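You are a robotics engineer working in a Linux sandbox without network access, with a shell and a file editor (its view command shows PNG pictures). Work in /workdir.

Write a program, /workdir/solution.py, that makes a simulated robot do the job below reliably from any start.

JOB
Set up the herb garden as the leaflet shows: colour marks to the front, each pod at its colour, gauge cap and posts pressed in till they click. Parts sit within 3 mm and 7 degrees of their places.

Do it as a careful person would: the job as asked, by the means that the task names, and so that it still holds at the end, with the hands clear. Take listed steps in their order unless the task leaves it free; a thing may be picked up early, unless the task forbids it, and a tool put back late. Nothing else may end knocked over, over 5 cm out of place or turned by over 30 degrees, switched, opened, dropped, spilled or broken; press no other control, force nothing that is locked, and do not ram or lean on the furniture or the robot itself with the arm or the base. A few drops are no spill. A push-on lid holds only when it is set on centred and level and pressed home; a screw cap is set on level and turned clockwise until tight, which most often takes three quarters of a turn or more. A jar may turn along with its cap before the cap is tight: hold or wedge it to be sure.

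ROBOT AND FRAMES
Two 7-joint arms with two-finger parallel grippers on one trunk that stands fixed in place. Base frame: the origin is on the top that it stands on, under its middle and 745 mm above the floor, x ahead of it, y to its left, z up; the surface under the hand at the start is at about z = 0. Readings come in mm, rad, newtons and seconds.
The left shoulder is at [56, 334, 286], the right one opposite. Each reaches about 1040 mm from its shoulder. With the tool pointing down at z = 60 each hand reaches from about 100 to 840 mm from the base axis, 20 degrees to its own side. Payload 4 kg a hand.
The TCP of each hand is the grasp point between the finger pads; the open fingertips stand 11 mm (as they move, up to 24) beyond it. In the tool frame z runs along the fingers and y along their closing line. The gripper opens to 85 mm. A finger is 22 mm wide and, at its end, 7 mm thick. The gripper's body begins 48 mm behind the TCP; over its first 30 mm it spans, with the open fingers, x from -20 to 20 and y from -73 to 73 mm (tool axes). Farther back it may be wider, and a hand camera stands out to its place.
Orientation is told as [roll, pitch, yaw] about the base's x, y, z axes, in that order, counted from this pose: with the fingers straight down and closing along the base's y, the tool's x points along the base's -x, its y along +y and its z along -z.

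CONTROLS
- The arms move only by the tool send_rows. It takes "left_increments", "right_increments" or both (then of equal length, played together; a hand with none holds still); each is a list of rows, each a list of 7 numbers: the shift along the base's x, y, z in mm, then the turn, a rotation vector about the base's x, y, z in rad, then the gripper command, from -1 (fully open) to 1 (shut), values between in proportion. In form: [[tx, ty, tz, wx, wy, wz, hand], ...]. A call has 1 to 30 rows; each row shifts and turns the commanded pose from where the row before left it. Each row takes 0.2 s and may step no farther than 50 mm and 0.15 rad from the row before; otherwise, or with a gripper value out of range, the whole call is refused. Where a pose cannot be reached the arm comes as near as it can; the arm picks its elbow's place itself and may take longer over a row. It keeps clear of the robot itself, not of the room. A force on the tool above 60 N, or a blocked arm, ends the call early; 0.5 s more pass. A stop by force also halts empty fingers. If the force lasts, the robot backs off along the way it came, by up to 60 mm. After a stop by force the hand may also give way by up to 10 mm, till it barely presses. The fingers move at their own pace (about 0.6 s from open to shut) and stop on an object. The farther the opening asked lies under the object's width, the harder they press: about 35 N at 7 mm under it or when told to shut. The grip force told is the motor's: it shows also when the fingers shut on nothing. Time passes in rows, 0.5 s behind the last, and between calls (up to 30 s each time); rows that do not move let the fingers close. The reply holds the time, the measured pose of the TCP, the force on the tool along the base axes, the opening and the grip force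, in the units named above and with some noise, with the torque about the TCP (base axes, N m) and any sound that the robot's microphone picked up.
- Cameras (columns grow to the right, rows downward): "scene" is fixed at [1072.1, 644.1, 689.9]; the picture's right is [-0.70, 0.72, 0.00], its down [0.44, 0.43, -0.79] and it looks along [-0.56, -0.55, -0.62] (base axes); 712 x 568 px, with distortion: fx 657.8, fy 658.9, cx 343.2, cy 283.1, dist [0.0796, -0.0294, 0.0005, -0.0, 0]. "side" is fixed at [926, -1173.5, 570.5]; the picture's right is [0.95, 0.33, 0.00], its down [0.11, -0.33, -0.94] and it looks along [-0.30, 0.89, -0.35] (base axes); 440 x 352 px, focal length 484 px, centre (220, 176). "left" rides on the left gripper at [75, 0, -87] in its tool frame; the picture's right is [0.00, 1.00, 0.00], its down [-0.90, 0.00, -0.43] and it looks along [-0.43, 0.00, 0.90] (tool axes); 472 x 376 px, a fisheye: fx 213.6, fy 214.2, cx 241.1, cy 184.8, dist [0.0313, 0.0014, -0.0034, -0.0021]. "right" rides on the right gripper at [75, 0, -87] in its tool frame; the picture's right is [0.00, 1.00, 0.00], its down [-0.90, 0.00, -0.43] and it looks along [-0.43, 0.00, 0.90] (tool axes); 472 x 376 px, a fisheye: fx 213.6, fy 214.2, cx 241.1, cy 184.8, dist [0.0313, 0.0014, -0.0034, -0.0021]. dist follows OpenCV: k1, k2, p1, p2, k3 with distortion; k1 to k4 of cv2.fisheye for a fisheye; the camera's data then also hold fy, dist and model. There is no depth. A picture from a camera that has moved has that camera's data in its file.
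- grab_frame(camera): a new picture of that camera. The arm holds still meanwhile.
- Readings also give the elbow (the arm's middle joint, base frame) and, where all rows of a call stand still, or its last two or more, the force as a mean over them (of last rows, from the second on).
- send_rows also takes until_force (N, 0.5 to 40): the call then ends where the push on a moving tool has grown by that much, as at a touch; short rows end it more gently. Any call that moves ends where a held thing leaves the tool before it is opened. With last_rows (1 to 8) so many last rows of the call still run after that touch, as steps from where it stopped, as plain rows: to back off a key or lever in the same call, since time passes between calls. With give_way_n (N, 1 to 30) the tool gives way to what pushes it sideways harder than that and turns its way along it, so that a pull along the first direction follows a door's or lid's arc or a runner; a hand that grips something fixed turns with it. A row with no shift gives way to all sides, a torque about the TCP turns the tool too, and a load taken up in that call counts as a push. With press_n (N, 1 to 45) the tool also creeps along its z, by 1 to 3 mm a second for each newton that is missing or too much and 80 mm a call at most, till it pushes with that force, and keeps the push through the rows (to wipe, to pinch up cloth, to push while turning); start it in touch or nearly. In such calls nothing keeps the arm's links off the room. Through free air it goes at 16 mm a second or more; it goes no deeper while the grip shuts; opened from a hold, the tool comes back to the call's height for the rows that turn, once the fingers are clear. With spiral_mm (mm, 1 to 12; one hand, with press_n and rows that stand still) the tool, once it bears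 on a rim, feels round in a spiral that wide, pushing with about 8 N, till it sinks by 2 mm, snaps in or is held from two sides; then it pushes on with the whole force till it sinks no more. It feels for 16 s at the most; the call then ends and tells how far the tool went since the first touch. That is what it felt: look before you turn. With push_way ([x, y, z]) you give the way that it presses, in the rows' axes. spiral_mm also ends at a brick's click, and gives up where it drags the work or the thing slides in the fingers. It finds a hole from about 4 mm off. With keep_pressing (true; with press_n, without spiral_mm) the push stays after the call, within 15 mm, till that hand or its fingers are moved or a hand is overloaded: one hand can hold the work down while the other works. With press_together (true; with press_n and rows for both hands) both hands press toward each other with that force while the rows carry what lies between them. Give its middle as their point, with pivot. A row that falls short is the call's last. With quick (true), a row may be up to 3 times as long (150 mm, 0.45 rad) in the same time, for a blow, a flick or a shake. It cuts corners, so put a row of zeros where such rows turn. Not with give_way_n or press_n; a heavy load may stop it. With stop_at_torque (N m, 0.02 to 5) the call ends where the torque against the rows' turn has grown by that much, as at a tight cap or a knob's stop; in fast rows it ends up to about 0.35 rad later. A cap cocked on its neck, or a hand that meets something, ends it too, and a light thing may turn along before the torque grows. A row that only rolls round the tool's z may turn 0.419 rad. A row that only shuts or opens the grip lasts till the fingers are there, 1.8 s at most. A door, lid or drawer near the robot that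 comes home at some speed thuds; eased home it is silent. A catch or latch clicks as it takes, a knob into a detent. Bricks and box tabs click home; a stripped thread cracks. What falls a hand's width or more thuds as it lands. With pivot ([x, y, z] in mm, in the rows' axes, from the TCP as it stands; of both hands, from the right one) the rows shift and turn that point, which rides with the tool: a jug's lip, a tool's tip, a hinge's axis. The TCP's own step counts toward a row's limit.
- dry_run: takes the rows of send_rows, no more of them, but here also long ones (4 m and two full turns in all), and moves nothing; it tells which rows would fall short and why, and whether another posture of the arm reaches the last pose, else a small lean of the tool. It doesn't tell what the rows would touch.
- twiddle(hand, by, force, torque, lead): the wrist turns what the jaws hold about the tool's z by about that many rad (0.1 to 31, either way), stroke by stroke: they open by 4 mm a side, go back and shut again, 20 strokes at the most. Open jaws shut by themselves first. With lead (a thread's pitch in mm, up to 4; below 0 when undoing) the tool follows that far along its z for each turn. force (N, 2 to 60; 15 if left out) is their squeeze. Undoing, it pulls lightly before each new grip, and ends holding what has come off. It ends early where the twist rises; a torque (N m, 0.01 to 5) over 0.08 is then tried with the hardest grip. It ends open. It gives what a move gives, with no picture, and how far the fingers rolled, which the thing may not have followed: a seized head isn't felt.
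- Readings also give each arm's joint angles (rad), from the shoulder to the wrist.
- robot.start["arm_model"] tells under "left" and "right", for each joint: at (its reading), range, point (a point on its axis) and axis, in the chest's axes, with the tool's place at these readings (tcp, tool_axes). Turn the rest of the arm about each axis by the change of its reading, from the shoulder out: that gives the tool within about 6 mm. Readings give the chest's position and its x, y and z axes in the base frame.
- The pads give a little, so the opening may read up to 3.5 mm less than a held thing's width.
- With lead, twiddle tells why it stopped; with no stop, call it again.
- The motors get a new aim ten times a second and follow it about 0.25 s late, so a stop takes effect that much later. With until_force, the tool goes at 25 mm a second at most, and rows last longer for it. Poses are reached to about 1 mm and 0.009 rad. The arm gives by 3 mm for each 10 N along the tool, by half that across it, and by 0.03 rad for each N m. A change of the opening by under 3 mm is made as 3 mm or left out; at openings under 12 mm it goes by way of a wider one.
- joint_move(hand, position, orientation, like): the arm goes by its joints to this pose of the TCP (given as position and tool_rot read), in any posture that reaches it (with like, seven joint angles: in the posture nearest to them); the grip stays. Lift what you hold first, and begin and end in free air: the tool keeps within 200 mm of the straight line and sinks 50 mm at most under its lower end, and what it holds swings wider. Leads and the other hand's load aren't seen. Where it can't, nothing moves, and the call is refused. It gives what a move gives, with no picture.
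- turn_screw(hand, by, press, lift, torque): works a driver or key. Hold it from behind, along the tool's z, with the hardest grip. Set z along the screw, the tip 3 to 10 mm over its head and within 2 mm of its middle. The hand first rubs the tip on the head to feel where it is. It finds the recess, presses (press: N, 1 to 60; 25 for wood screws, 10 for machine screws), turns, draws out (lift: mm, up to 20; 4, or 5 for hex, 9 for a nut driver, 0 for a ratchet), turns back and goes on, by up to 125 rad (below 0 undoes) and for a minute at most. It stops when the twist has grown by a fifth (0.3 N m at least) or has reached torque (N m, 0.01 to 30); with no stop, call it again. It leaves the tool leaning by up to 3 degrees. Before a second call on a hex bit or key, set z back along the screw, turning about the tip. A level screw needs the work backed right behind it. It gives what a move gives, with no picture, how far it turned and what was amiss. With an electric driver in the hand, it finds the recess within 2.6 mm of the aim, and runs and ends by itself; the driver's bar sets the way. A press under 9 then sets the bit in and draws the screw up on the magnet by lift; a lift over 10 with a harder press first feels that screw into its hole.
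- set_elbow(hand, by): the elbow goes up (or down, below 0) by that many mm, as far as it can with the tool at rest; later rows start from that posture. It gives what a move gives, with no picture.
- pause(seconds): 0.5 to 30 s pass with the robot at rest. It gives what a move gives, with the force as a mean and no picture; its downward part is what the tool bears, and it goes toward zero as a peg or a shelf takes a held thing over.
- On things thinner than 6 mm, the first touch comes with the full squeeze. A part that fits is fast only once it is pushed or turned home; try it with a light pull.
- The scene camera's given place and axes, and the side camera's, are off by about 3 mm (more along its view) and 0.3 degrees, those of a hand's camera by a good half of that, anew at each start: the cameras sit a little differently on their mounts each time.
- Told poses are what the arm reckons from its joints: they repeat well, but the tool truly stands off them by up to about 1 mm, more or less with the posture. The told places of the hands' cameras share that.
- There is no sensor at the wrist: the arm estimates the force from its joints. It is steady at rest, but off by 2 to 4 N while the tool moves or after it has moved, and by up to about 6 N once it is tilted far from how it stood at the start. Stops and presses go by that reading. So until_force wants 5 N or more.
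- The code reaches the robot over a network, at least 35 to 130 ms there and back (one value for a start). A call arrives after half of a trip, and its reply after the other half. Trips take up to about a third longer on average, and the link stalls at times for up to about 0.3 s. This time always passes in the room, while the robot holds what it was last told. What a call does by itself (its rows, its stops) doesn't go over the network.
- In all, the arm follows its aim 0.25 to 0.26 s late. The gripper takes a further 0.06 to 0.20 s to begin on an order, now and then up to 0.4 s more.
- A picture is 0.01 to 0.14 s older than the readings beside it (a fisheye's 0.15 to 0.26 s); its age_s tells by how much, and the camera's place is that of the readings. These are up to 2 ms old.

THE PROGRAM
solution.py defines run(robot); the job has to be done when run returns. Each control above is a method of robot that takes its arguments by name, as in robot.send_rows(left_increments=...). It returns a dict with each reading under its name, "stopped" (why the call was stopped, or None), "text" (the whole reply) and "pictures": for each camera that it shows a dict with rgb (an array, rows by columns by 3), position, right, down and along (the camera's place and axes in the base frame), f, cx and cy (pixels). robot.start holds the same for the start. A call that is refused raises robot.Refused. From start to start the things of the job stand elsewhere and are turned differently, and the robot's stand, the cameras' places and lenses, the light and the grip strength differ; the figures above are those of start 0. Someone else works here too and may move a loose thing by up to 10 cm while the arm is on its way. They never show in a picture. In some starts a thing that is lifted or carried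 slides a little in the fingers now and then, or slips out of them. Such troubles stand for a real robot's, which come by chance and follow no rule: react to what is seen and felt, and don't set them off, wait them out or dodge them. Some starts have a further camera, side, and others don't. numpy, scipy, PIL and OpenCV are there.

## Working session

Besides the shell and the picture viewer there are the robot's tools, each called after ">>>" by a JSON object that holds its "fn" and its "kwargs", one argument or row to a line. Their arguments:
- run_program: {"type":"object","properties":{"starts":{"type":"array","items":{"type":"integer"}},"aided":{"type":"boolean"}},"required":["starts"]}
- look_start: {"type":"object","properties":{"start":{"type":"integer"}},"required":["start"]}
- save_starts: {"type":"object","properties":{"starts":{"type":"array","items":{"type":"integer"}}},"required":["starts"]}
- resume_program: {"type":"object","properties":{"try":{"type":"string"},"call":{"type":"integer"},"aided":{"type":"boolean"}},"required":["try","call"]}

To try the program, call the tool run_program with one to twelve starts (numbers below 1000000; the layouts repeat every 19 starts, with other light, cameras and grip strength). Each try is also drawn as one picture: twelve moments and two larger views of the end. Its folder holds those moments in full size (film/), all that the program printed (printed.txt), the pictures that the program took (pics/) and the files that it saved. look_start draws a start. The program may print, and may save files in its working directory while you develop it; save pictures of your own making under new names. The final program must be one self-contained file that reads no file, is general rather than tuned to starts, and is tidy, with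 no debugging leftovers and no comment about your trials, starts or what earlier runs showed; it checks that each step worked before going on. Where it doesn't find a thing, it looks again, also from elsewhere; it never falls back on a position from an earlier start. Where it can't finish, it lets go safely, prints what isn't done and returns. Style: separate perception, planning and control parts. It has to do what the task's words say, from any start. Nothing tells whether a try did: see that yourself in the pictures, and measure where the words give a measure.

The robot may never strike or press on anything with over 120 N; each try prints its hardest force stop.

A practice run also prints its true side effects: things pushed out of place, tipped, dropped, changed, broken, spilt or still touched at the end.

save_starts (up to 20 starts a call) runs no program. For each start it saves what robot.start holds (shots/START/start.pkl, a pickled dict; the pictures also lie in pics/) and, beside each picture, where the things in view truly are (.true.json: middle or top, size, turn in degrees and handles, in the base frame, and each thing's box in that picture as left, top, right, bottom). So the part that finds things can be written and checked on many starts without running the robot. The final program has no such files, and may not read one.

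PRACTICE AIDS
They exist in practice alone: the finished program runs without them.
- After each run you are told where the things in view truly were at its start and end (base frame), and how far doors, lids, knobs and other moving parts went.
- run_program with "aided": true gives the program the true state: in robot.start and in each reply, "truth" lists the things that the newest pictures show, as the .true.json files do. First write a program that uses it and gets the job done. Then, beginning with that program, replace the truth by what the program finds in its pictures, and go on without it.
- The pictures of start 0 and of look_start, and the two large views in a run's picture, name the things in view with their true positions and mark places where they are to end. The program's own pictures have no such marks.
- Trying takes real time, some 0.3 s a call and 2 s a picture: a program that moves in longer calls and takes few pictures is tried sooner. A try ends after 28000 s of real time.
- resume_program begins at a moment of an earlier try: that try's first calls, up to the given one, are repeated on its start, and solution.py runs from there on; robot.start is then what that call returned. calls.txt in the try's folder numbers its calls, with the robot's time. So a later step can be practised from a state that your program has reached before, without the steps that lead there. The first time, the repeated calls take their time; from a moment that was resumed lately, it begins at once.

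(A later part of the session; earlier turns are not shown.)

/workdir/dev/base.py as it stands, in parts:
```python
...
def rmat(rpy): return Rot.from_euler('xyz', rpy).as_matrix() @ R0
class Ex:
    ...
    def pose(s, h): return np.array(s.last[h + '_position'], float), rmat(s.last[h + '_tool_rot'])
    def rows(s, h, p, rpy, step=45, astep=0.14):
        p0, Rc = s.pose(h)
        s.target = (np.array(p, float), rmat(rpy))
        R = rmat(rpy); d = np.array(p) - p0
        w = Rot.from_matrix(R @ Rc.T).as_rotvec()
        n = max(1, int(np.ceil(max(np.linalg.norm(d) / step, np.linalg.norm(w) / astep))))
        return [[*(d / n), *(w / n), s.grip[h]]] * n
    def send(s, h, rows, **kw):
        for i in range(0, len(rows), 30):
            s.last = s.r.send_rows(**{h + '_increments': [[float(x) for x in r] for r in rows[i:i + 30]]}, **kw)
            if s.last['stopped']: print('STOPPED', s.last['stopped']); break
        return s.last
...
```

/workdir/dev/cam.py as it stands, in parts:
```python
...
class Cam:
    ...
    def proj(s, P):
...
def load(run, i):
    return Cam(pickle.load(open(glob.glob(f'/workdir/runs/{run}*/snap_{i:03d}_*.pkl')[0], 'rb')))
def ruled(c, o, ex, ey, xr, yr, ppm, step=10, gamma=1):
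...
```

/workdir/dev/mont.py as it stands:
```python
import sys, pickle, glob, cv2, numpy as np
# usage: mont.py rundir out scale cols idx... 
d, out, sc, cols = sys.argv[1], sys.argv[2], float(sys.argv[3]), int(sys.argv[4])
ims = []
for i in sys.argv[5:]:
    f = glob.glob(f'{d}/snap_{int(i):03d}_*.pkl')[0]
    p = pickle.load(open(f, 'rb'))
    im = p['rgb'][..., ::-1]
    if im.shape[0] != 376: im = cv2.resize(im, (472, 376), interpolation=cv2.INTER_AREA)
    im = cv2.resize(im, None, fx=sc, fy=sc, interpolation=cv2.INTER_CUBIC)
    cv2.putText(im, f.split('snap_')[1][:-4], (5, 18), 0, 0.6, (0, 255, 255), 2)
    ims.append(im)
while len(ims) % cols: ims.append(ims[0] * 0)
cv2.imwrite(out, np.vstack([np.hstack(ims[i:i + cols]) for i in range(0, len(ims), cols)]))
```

```bash
cd /workdir; ls runs/004_start0 | grep snap | tr '\n' ' '; grep -E "^hand|^\[\{" runs/004_start0/printed.txt | cut -c1-170 | awk '!s[$0]++' | head -50; python3 dev/mont.py runs/004_start0 tmp/a.png 1.3 3 0 2 5 6 3 4; python3 dev/mont.py runs/004_start0 tmp/b.png 1.1 3 7 10 13 16 19 22 25 28 30
```

```text
snap_000_grip_x.pkl snap_001_grip.pkl snap_002_grip_y.pkl snap_003_half.pkl snap_004_shut.pkl snap_005_grip_shut.pkl snap_006_grip_40.pkl snap_007_basket_held.pkl snap_008_basket.pkl snap_009_basket.pkl snap_010_pod_held.pkl snap_011_pod.pkl snap_012_pod.pkl snap_013_dome_held.pkl snap_014_dome.pkl snap_015_dome.pkl snap_016_post_held.pkl snap_017_post.pkl snap_018_post.pkl snap_019_float_held.pkl snap_020_float.pkl snap_021_float.pkl snap_022_cap_held.pkl snap_023_cap.pkl snap_024_cap.pkl snap_025_deck_held.pkl snap_026_deck.pkl snap_027_deck.pkl snap_028_lamp_held.pkl snap_029_lamp.pkl snap_030_lamp.pkl snap_031_lamp.pkl snap_032_lamp.pkl hand left 0 42.8 0.0
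hand left 1 0.0 22.6
hand left 0.05882352941176472 40.0 0.0
hand left 0.05882352941176472 42.8 20.0
hand left 0.05882352941176472 42.8 20.1
[{'name': 'pod basket', 'centre': [522.0, 31.0, 399.0], 'size': [43.0, 43.0, 45.0], 'yaw': 4.0, 'tilt': 0, 'foot_top_z': [377.0, 422.0]}]
hand left -0.3411764705882352 56.8 0.0
hand left 0.388235294117647 28.4 20.5
hand left 0.388235294117647 28.4 20.4
[{'name': 'chive pod', 'centre': [521.0, 30.0, 394.0], 'size': [29.0, 29.0, 54.0], 'yaw': 3.0, 'tilt': 0, 'foot_top_z': [367.0, 421.0]}]
hand left -0.0117647058823529 43.2 0.1
hand left -0.08235294117647052 48.0 5.0
hand left -0.08235294117647052 48.0 5.5
[{'name': 'pod dome', 'centre': [521.0, 32.0, 418.0], 'size': [49.0, 49.0, 44.0], 'yaw': 3.0, 'tilt': 0, 'foot_top_z': [396.0, 440.0]}]
hand left -0.48235294117647065 62.8 0.0
hand left 0.6470588235294117 18.4 20.6
hand left 0.6470588235294117 18.4 20.1
hand left 0.24705882352941178 32.0 0.1
hand left 0.6470588235294117 18.0 20.6
hand left 0.6470588235294117 18.0 20.5
[{'name': 'level float', 'centre': [520.0, 32.0, 392.0], 'size': [18.0, 18.0, 94.0], 'yaw': 3.0, 'tilt': 1, 'foot_top_z': [345.0, 439.0]}]
hand left 0.24705882352941178 31.6 0.0
hand right 0.48235294117647054 32.4 31.9
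hand right 0.48235294117647054 32.4 31.2
hand right -0.03529411764705892 44.4 0.2
hand right 0.5764705882352941 26.0 34.1
hand right 0.5764705882352941 26.0 34.7
[{'name': 'planting deck', 'centre': [518.0, -30.0, 377.0], 'size': [263.0, 99.0, 24.0], 'yaw': -179.0, 'tilt': 1, 'foot_top_z': [363.0, 391.0]}]
hand right 0.05882352941176472 40.0 0.0
hand right 0.05882352941176472 48.0 34.7
hand right 0.05882352941176472 48.0 34.3
[{'name': 'grow lamp', 'centre': [519.0, -28.0, 386.0], 'size': [324.0, 48.0, 20.0], 'yaw': -180.0, 'tilt': 1, 'foot_top_z': [375.0, 398.0]}]
hand right -0.45882352941176463 62.4 0.0
```

View /workdir/tmp/a.png

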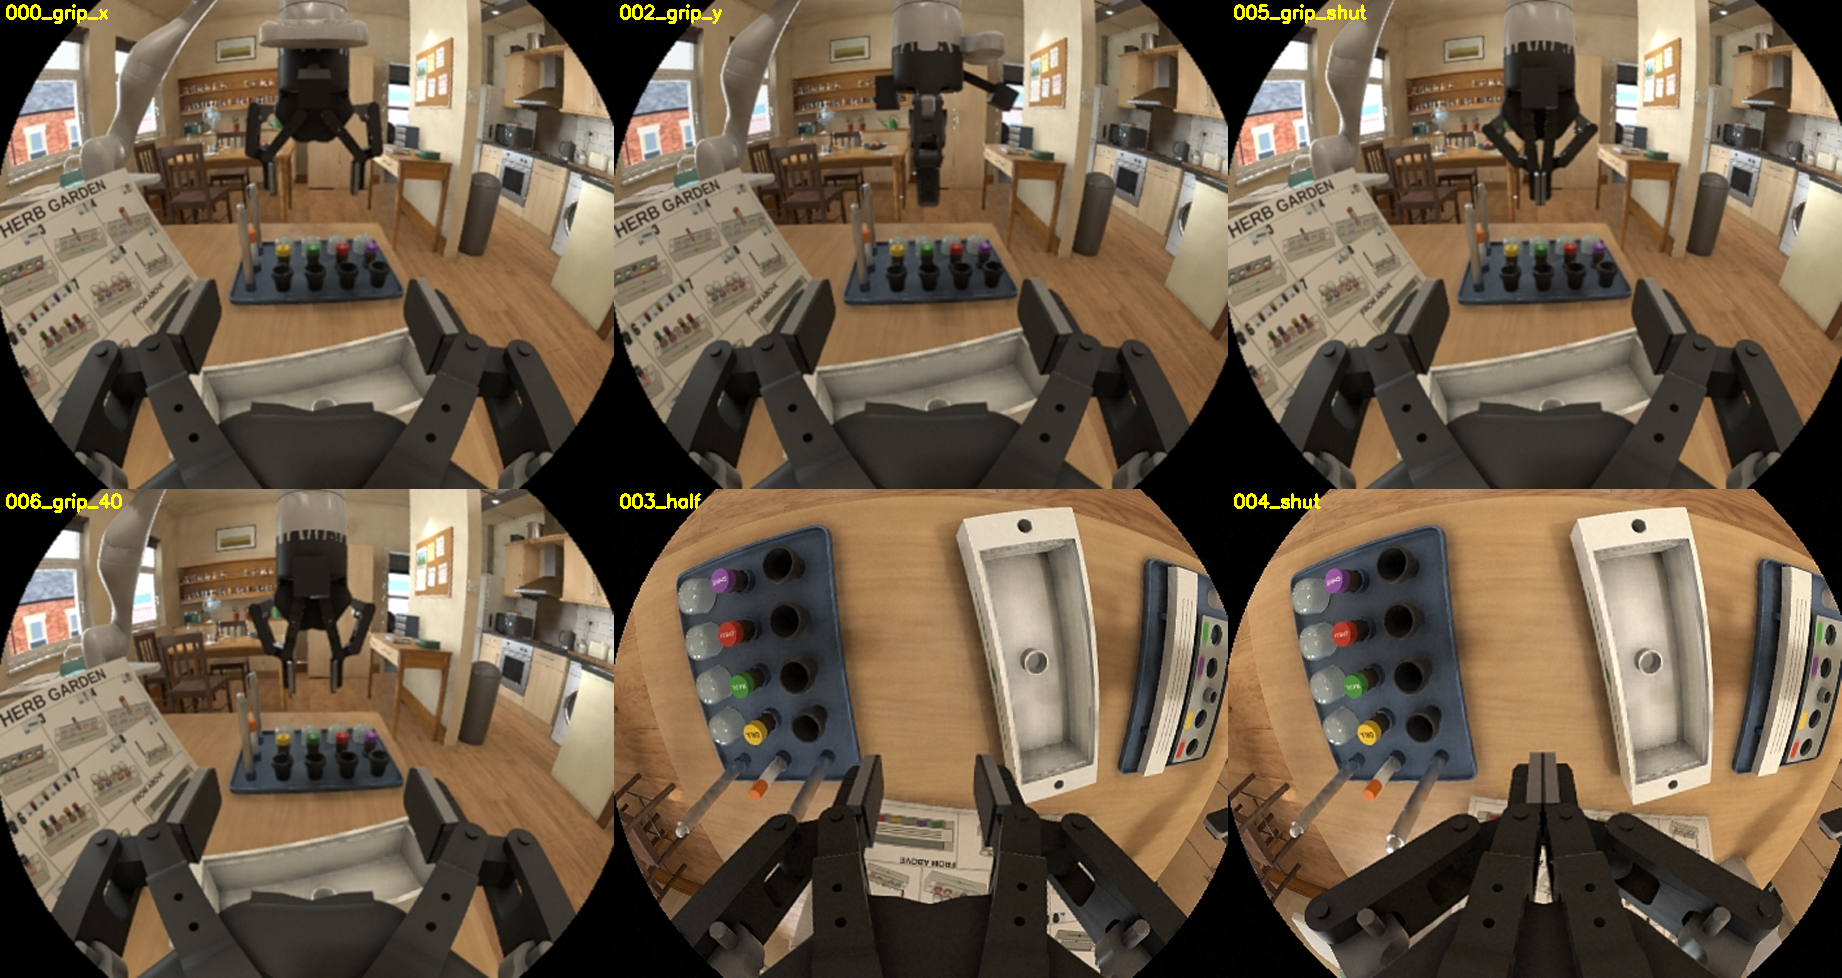

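View /workdir/tmp/b.png

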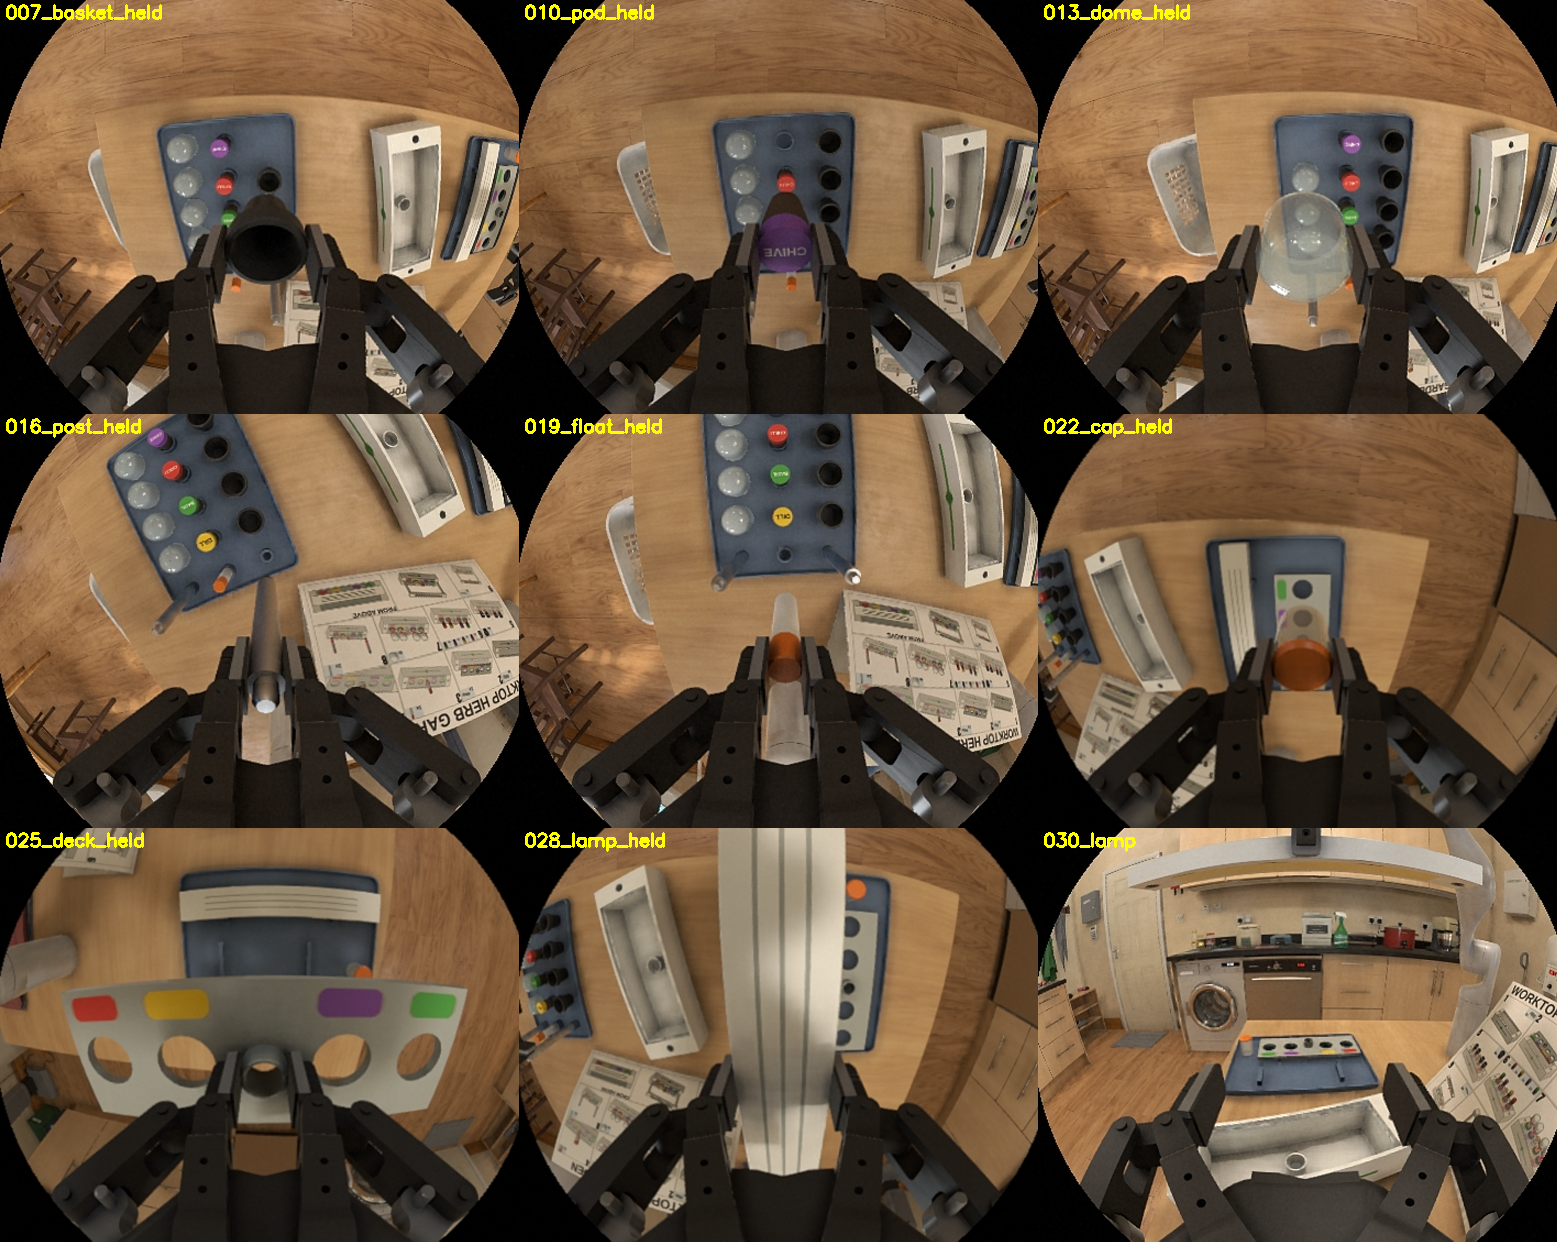

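```bash
cd /workdir; cat > tmp/t.py <<'EOF'
import sys; sys.path.insert(0,'/workdir/dev')
from cam import *
def side(i,h,xr,zr,ppm,step=10,gamma=0.7):
    c=load('004',i); p=np.array(c.reply[h+'_position'])
    return ruled(c,p,[1 if h=='left' else -1,0,0],[0,0,1],xr,zr,ppm,step=step,gamma=gamma)
a=np.hstack([side(2,'left',(-80,120),(-30,210),3),side(0,'left',(-90,90),(-30,210),3),side(6,'left',(-90,90),(-30,210),3)])
cv2.imwrite('tmp/a.png',a)
b=np.hstack([side(8,'left',(-30,30),(-70,10),7,5),side(11,'left',(-25,25),(-70,10),7,5),side(14,'left',(-35,35),(-60,20),7,5),side(23,'right',(-25,25),(-70,10),7,5)])
c=np.hstack([side(17,'left',(-25,25),(-175,-95),7,5),side(20,'left',(-25,25),(-115,-35),7,5),side(21,'left',(-25,25),(-115,-35),7,5),side(26,'right',(-40,40),(-60,20),7,5)])
cv2.imwrite('tmp/b.png',np.vstack([b,c]))
EOF
python3 tmp/t.py
```

```text
Traceback (most recent call last):
  File "/workdir/tmp/t.py", line 6, in <module>
    a=np.hstack([side(2,'left',(-80,120),(-30,210),3),side(0,'left',(-90,90),(-30,210),3),side(6,'left',(-90,90),(-30,210),3)])
                 ~~~~^^^^^^^^^^^^^^^^^^^^^^^^^^^^^^^^
  File "/workdir/tmp/t.py", line 4, in side
    c=load('004',i); p=np.array(c.reply[h+'_position'])
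                                ~~~~~~~^^^^^^^^^^^^^^^
KeyError: 'left_position'
```

View /workdir/tmp/a.png

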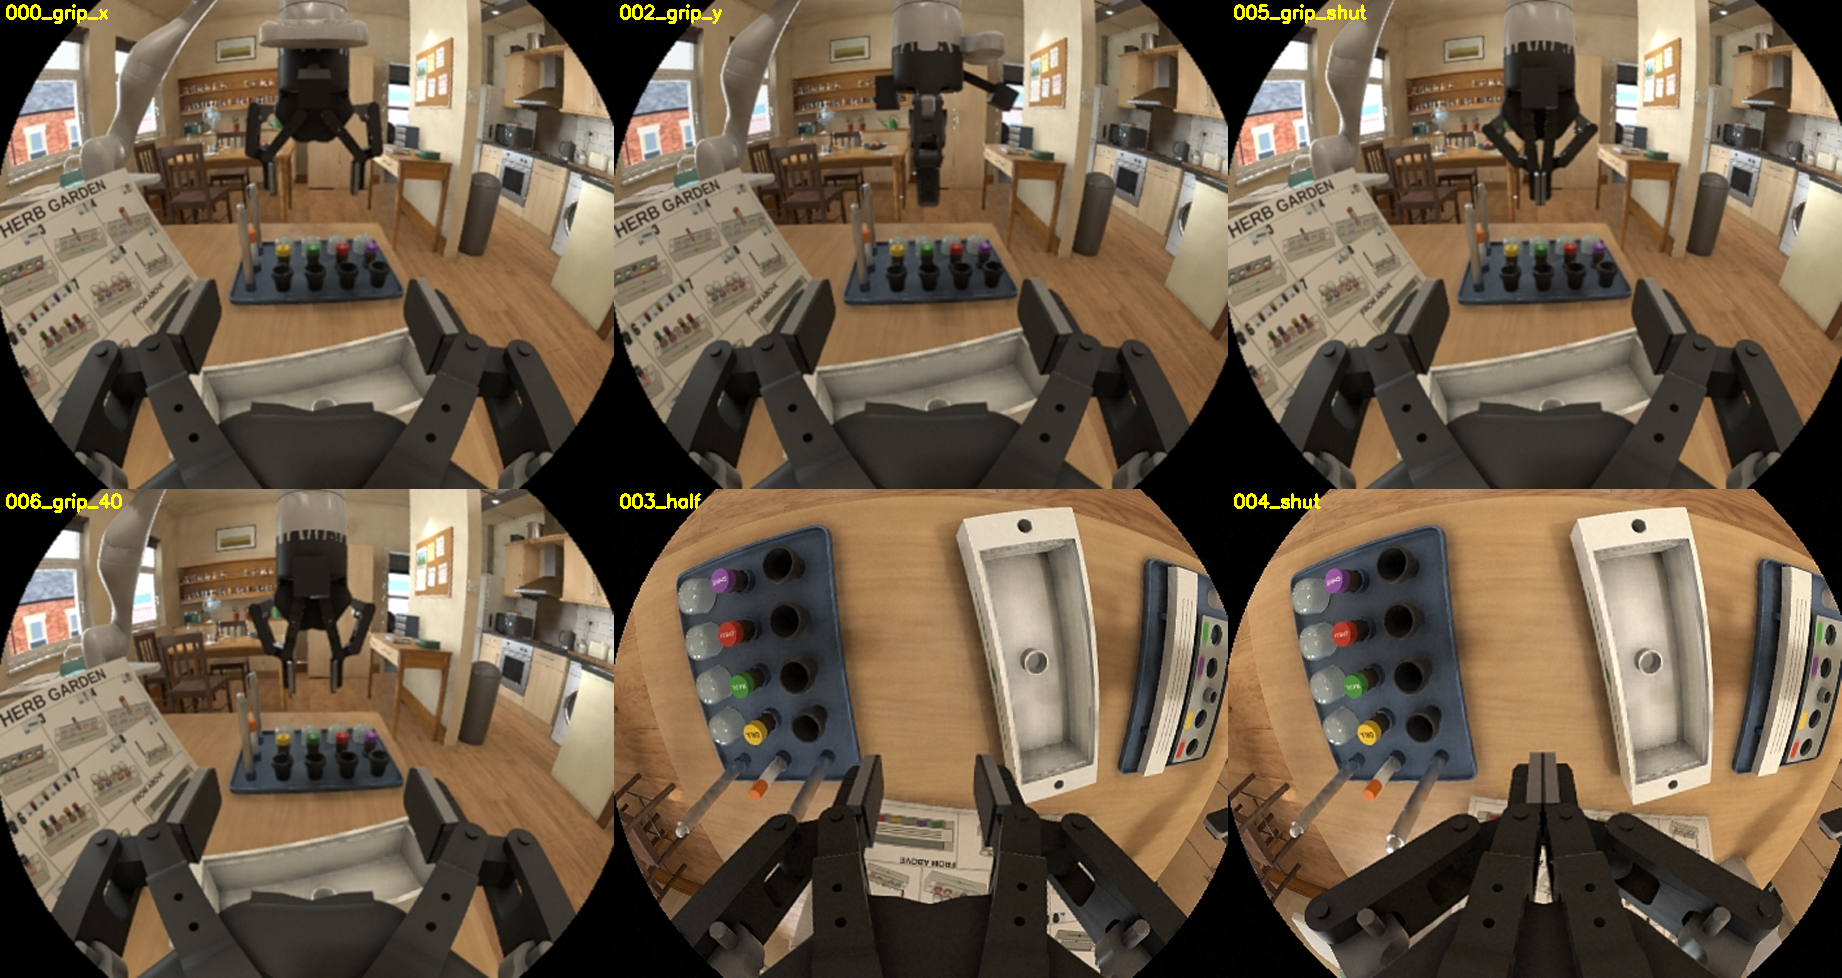

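View /workdir/tmp/b.png

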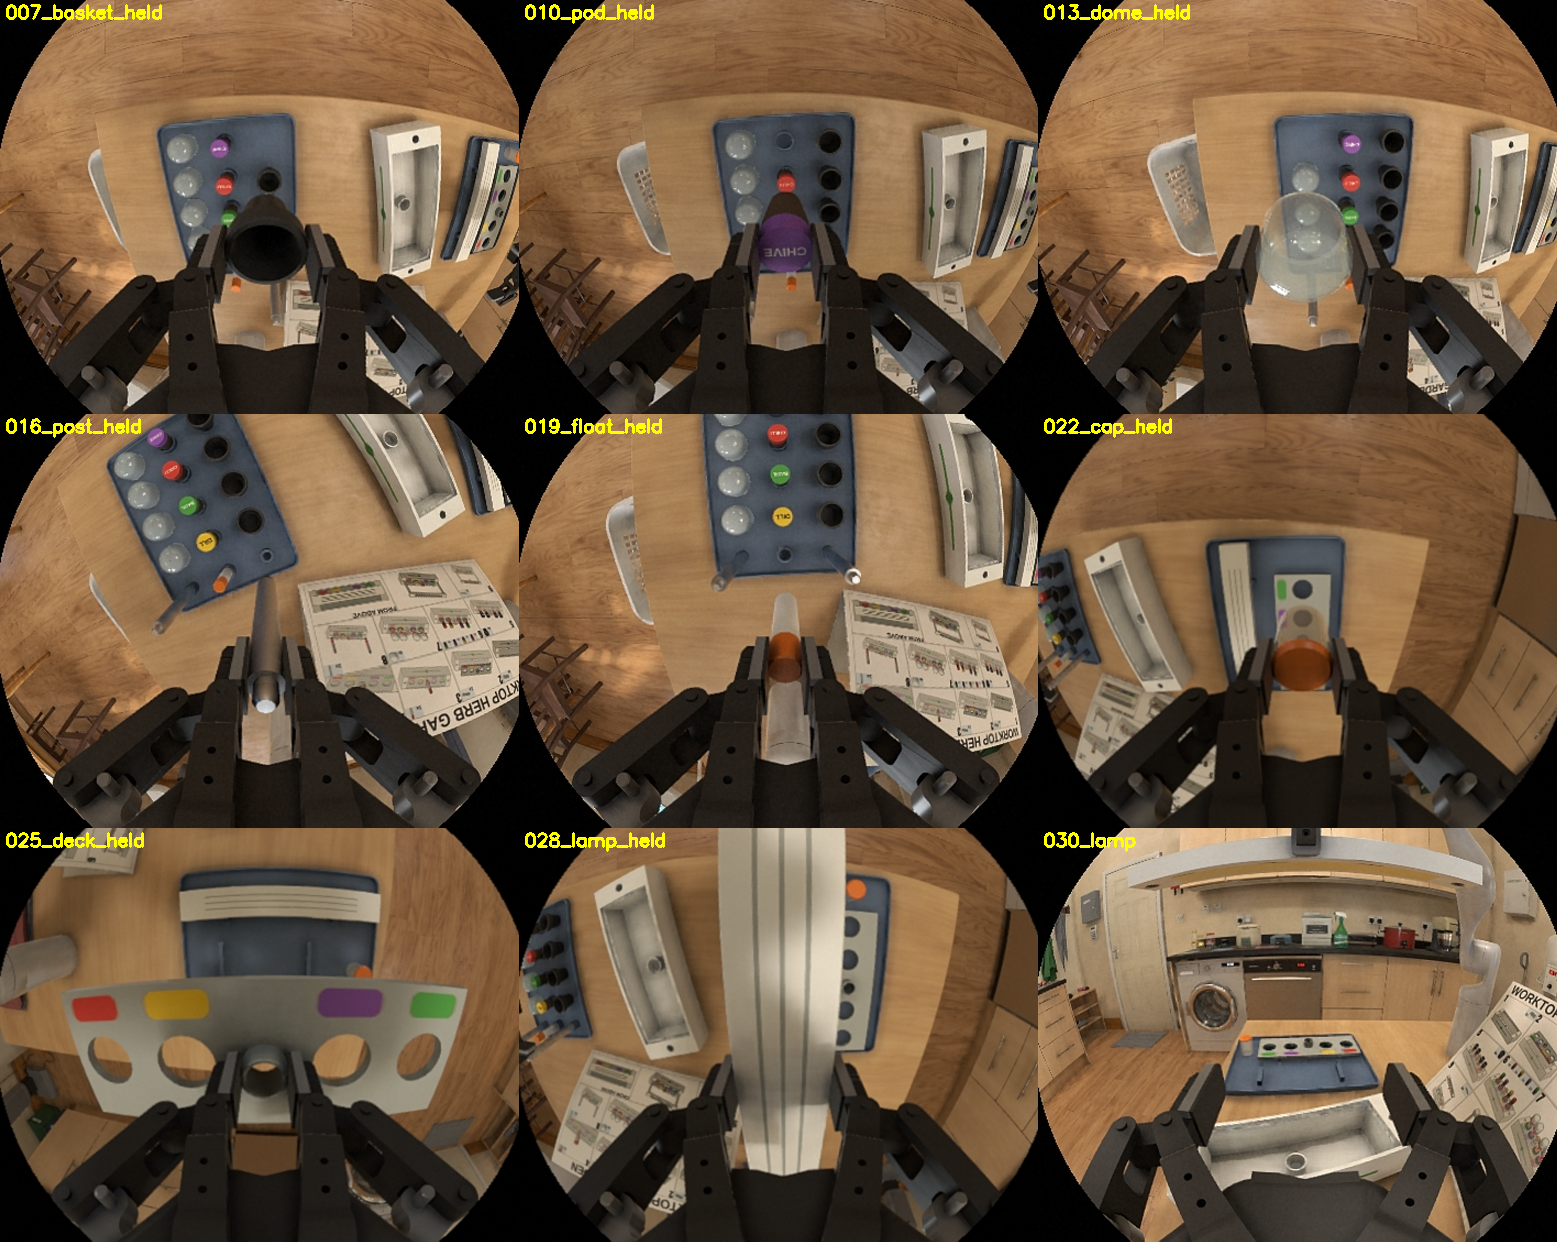

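```bash
cd /workdir; cat > tmp/t.py <<'EOF'
import sys; sys.path.insert(0,'/workdir/dev')
from cam import *
print({k:str(v)[:300] for k,v in load('004',2).reply.items()})
def side(i,p,xr,zr,ppm,step=10,gamma=0.7):
    c=load('004',i); p=np.array(p,float)
    return ruled(c,p,[1 if p[1]>0 else -1,0,0],[0,0,1],xr,zr,ppm,step=step,gamma=gamma)
P=(520,120,250)
a=np.hstack([side(2,P,(-80,120),(-30,210),2.5),side(0,P,(-90,90),(-30,210),2.5),side(6,P,(-90,90),(-30,210),2.5)])
cv2.imwrite('tmp/a.png',a)
P=(520,30,360)
b=np.hstack([side(8,P,(-30,30),(-70,10),6,5),side(11,P,(-25,25),(-70,10),6,5),side(14,P,(-35,35),(-60,20),6,5),side(23,(520,-30,350),(-25,25),(-70,10),6,5)])
c=np.hstack([side(17,(520,30,450),(-25,25),(-175,-95),6,5),side(20,(520,30,400),(-25,25),(-115,-35),6,5),side(26,(520,-30,350),(-145,-95),(-60,20),6,5),side(26,(520,-30,350),(-40,40),(-60,20),6,5)])
cv2.imwrite('tmp/b.png',np.vstack([b,c]))
EOF
python3 tmp/t.py
```

```text
{'stopped': 'None', 'text': 'taken', 'taken': '', 'truth': "[{'name': 'herb garden tank', 'centre': [532.0, -9.0, 35.0], 'size': [330.0, 112.0, 70.0], 'yaw': -165.0, 'tilt': 0, 'foot_top_z': [0.0, 70.0]}, {'name': 'planting deck', 'centre': [510.0, -363.0, 24.0], 'size': [263.0, 99.0, 24.0], 'yaw': -176.0, 'tilt': 0, 'foot_top_z': [12.0, 36.0]}, {'name': 'le"}
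```

View /workdir/tmp/a.png

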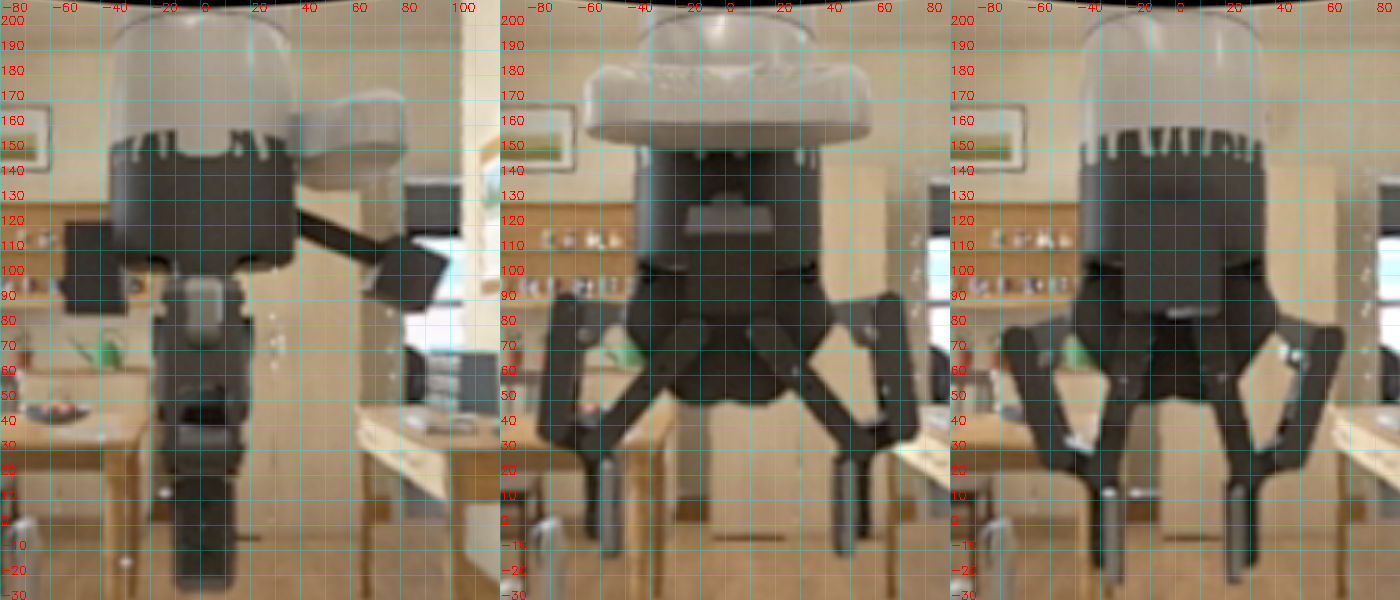

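View /workdir/tmp/b.png

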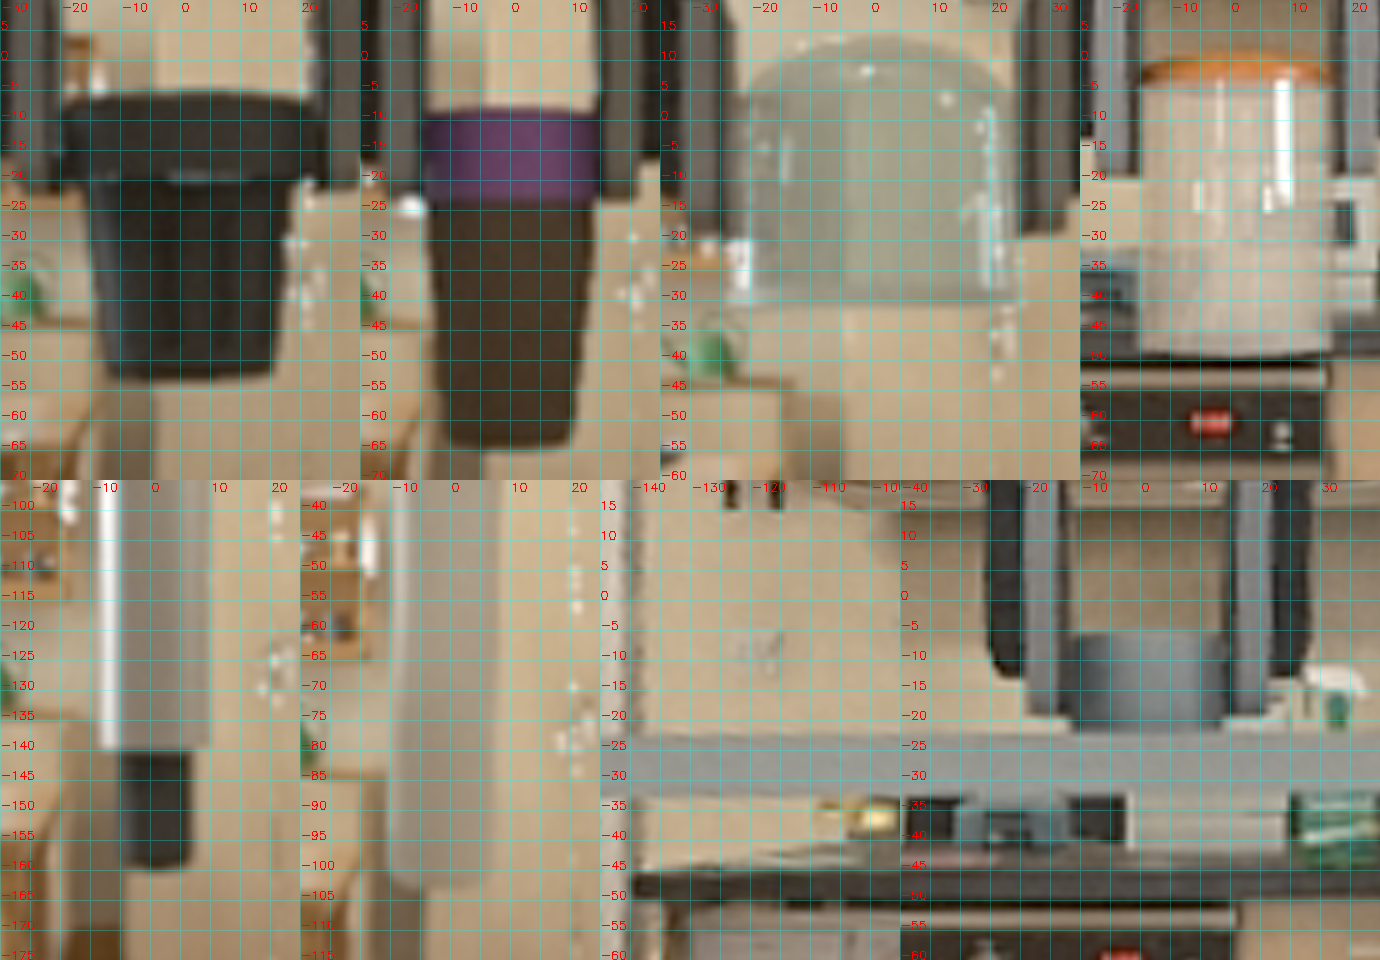

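```bash
cd /workdir; cat >> dev/cam.py <<'EOF'
import json
def shot(i):
    s = pickle.load(open(f'/workdir/shots/{i}/start.pkl', 'rb')); d = {}
    for c in s['pictures']:
        for o in json.load(open(f'/workdir/shots/{i}/pics/000_{c}.true.json'))['things']: d[(o['name'], tuple(o['centre']))] = o
    return s, list(d.values())
def local(o, p):
    a = np.radians(o['yaw']); return np.array([o['centre'][0] + p[0] * np.cos(a) - p[1] * np.sin(a), o['centre'][1] + p[0] * np.sin(a) + p[1] * np.cos(a), p[2]])
EOF
cat > tmp/t.py <<'EOF'
import sys; sys.path.insert(0,'/workdir/dev')
from cam import *
from collections import defaultdict
D=defaultdict(list)
for i in range(19):
    s,th=shot(i); N={o['name']:o for o in th}
    for cn in ['left','right']:
        c=Cam(s['pictures'][cn]); im=cv2.blur(c.rgb.astype(np.float32),(3,3))
        def col(P):
            u,v=c.proj(P)
            if 20<u<452 and 5<v<205: return im[int(v+.5),int(u+.5)]
        T=N['herb garden tank'];K=N['planting deck'];L=N['grow lamp']
        g=[col(np.array([T['centre'][0]+dx,T['centre'][1]+dy,0])) for dx in range(-150,150,15) for dy in range(-250,250,15)]
        g=np.array([x for x in g if x is not None]); 
        g=g[(g[:,0]>1.5*g[:,2])&(g[:,1]>0.6*g[:,0])]
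        wood=np.median(g,0); D['woodraw'].append(np.log(wood))
        pts={'tank':[local(T,(x,y,70)) for x in(-148,148) for y in (-30,30)],'deck':[local(K,(x,35,20)) for x in(-90,0,90)],'lamp':[local(L,(x,0,38)) for x in(-145,145)],
             'mgreen':[local(K,(-104,-37,20))],'mpurple':[local(K,(-47,-37,20))],'myellow':[local(K,(47,-37,20))],'mred':[local(K,(104,-37,20))],
             'float':[local(N['level float'],(0,0,96))],'cap':[local(K,(-164,0,51))],'tray':[local(N[k],(x,32,4)) for x in(-37,37) for k in ('basil pod','chilli pod')]}
        for k in ['basil','chilli','chive','dill']: pts[k]=[local(N[k+' pod'],(0,y,58)) for y in(-9,9)]
        pts['basket']=[local(o,(0,0,45)) for o in th if o['name']=='pod basket'];pts['dome']=[local(o,(10,0,30)) for o in th if o['name']=='pod dome']
        for k,ps in pts.items():
            if (k in('deck','lamp','cap') or k[0]=='m')!=(cn=='right') and k!='tank': continue
            v=[col(p) for p in ps]; v=[x for x in v if x is not None]
            if v: D[k].append(np.log((np.median(v,0)+3)/(wood+3)))
np.set_printoptions(precision=2,suppress=True)
for k,v in D.items():
    v=np.array(v); f=np.stack([v.mean(1),v[:,0]-v[:,1],v[:,2]-v[:,1]],1)
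    print(f'{k:8s}',len(v),'med',np.median(f,0),'min',f.min(0),'max',f.max(0))
EOF
python3 tmp/t.py
cat > dev/ex3.py <<'EOF'
def run(robot):
    e = Ex(robot); H = np.pi / 2; h = 'right'
    f = open('log.txt', 'w')
    np.set_printoptions(precision=2, suppress=True)
    def err(p, rpy):
        q, Q = e.pose(h); return np.r_[np.array(p) - q, Rot.from_matrix(rmat(rpy) @ Q.T).as_rotvec()]
    def show(tag, d): print(tag, d[:3], np.round(d[3:] * 1000), e.last[h + '_wrist_force'], e.last['time_s'], file=f)
    for p, rpy in [([520, -100, 300], [0, 0, -H]), ([560, -20, 150], [0, 0, -2.5]), ([500, -300, 130], [0, 0, -3])]:
        e.send(h, e.rows(h, p, rpy)); show('move', err(p, rpy))
        e.send(h, [[0] * 6 + [-1]]); show(' still', err(p, rpy))
        for k in range(4):
            e.send(h, [[*err(p, rpy), -1]]); show(' fix', err(p, rpy))
    for k in range(8):
        e.send(h, [[0.3, 0, 0, 0, 0, 0.002, -1]]); show(' creep', err(p, rpy))
    for k in range(8):
        e.send(h, [[-0.3, 0, 0, 0, 0, -0.002, -1]]); show(' back', err(p, rpy))
    for k in range(5):
        e.send(h, [[0, 0, -8, 0, 0, 0, -1]]); show(' down', err(p, rpy))
    r = robot.dry_run(right_increments=[[400, 0, 0, 0, 0, 0, -1]]); print({k: v for k, v in r.items() if k != 'pictures'}, file=f)
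    r = robot.dry_run(right_increments=[[40, 0, 0, 0, 0, 1, -1]]); print({k: v for k, v in r.items() if k != 'pictures'}, file=f)
    r = e.send(h, [[0, 0, -10, 0, 0, 0, -1]] * 9, until_force=8); show('touch', err(p, rpy)); print(r['stopped'], [k for k in r if k not in robot.start], file=f)
    e.send(h, [[0] * 6 + [-1]] * 2); show(' still', err(p, rpy)); print(e.last['text'], file=f)
    e.send(h, [[0, 0, 20, 0, 0, 0, -1]]); show(' up20', err(p, rpy))
EOF
cat dev/base.py dev/ex3.py > solution.py
```

```text
woodraw  38 med [ 4.73  0.29 -0.4 ] min [ 4.5   0.22 -0.47] max [ 4.98  0.34 -0.3 ]
tank     38 med [ 0.49 -0.19  0.26] min [ 0.2  -0.25  0.21] max [ 0.76 -0.15  0.32]
float    19 med [-0.08  0.38 -0.49] min [-0.38  0.3  -0.65] max [ 0.02  0.46 -0.26]
tray     19 med [-0.28 -0.35  0.5 ] min [-0.49 -0.39  0.44] max [-0.14 -0.3   0.53]
basil    18 med [-0.23 -0.8  -0.36] min [-0.34 -0.83 -0.46] max [-0.08 -0.71 -0.22]
chilli   11 med [-0.26  0.74  0.21] min [-0.36  0.62  0.14] max [-0.12  0.8   0.28]
dill     19 med [ 0.08 -0.05 -0.71] min [-0.01 -0.09 -0.88] max [ 0.26 -0.03 -0.57]
basket   19 med [-2.26 -0.18  0.26] min [-2.89 -0.25  0.22] max [-0.25 -0.11  0.39]
dome     19 med [ 0.29 -0.28  0.34] min [ 0.11 -0.33  0.26] max [ 0.51 -0.23  0.41]
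deck     18 med [ 0.35 -0.22  0.26] min [ 0.21 -0.26  0.21] max [ 0.51 -0.2   0.31]
lamp     19 med [ 0.67 -0.22  0.28] min [ 0.53 -0.29  0.22] max [ 0.8  -0.19  0.34]
mgreen   9 med [-0.09 -0.7  -0.33] min [-0.28 -0.79 -0.45] max [ 0.07 -0.59 -0.16]
mpurple  17 med [0.09 0.19 0.83] min [-0.03  0.09  0.67] max [0.23 0.26 0.91]
myellow  18 med [ 0.23 -0.07 -0.67] min [ 0.03 -0.11 -0.85] max [ 0.38 -0.02 -0.4 ]
mred     18 med [-0.09  0.67  0.17] min [-0.33  0.56  0.12] max [0.08 0.81 0.2 ]
chive    1 med [-0.02  0.17  0.78] min [-0.02  0.17  0.78] max [-0.02  0.17  0.78]
cap      1 med [-0.26  0.44 -0.76] min [-0.26  0.44 -0.76] max [-0.26  0.44 -0.76]
```

>>> {"fn": "run_program", "kwargs": {
  "starts": [0]
}}

```text
start 0: the program ran to its end; ended at 41 s after 44 calls; force stops 0; side effects: none; picture: runs/005_start0/film.png
truly, at the start (base frame, mm): herb garden tank middle [532.0, -9.0, 35.0], turned -165.0 degrees; planting deck middle [510.0, -363.0, 24.0], turned -176.0 degrees; level float middle [391.0, 339.0, 51.0], turned 93.0 degrees; pod basket middle [651.0, 279.0, 27.0], turned 93.0 degrees; basil pod middle [519.0, 346.0, 31.0], turned 93.0 degrees; pod dome middle [643.0, 428.0, 26.0], turned 93.0 degrees; pod basket middle [588.0, 275.0, 27.0], turned 93.0 degrees; chive pod middle [647.0, 353.0, 31.0], turned 93.0 degrees; pod dome middle [579.0, 425.0, 26.0], turned 93.0 degrees; pod basket middle [524.0, 271.0, 27.0], turned 93.0 degrees; dill pod middle [455.0, 342.0, 31.0], turned 93.0 degrees; pod dome middle [515.0, 421.0, 26.0], turned 93.0 degrees; pod basket middle [460.0, 267.0, 27.0], turned 93.0 degrees; chilli pod middle [583.0, 350.0, 31.0], turned 93.0 degrees; pod dome middle [451.0, 417.0, 26.0],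 turned 93.0 degrees; grow lamp middle [529.0, -246.0, 28.0], turned -176.0 degrees
truly, at the end (base frame, mm): herb garden tank middle [532.0, -9.0, 35.0], turned -165.0 degrees; planting deck middle [510.0, -363.0, 24.0], turned -176.0 degrees; level float middle [391.0, 339.0, 51.0], turned 93.0 degrees; pod basket middle [651.0, 279.0, 27.0], turned 93.0 degrees; basil pod middle [519.0, 346.0, 31.0], turned 93.0 degrees; pod dome middle [643.0, 428.0, 26.0], turned 93.0 degrees; pod basket middle [588.0, 275.0, 27.0], turned 93.0 degrees; chive pod middle [647.0, 353.0, 31.0], turned 93.0 degrees; pod dome middle [579.0, 425.0, 26.0], turned 93.0 degrees; pod basket middle [524.0, 271.0, 27.0], turned 93.0 degrees; dill pod middle [455.0, 342.0, 31.0], turned 93.0 degrees; pod dome middle [515.0, 421.0, 26.0], turned 93.0 degrees; pod basket middle [460.0, 267.0, 27.0], turned 93.0 degrees; chilli pod middle [583.0, 350.0, 31.0], turned 93.0 degrees; pod dome middle [451.0, 417.0, 26.0], turned 93.0 degrees; grow lamp middle [529.0, -246.0, 28.0], turned -176.0 degrees
STOPPED stopped in row 6 (right hand): the force on the tool changed by as much as was asked; the commanded pose now lies on the row's line, as far along as the tool got
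```

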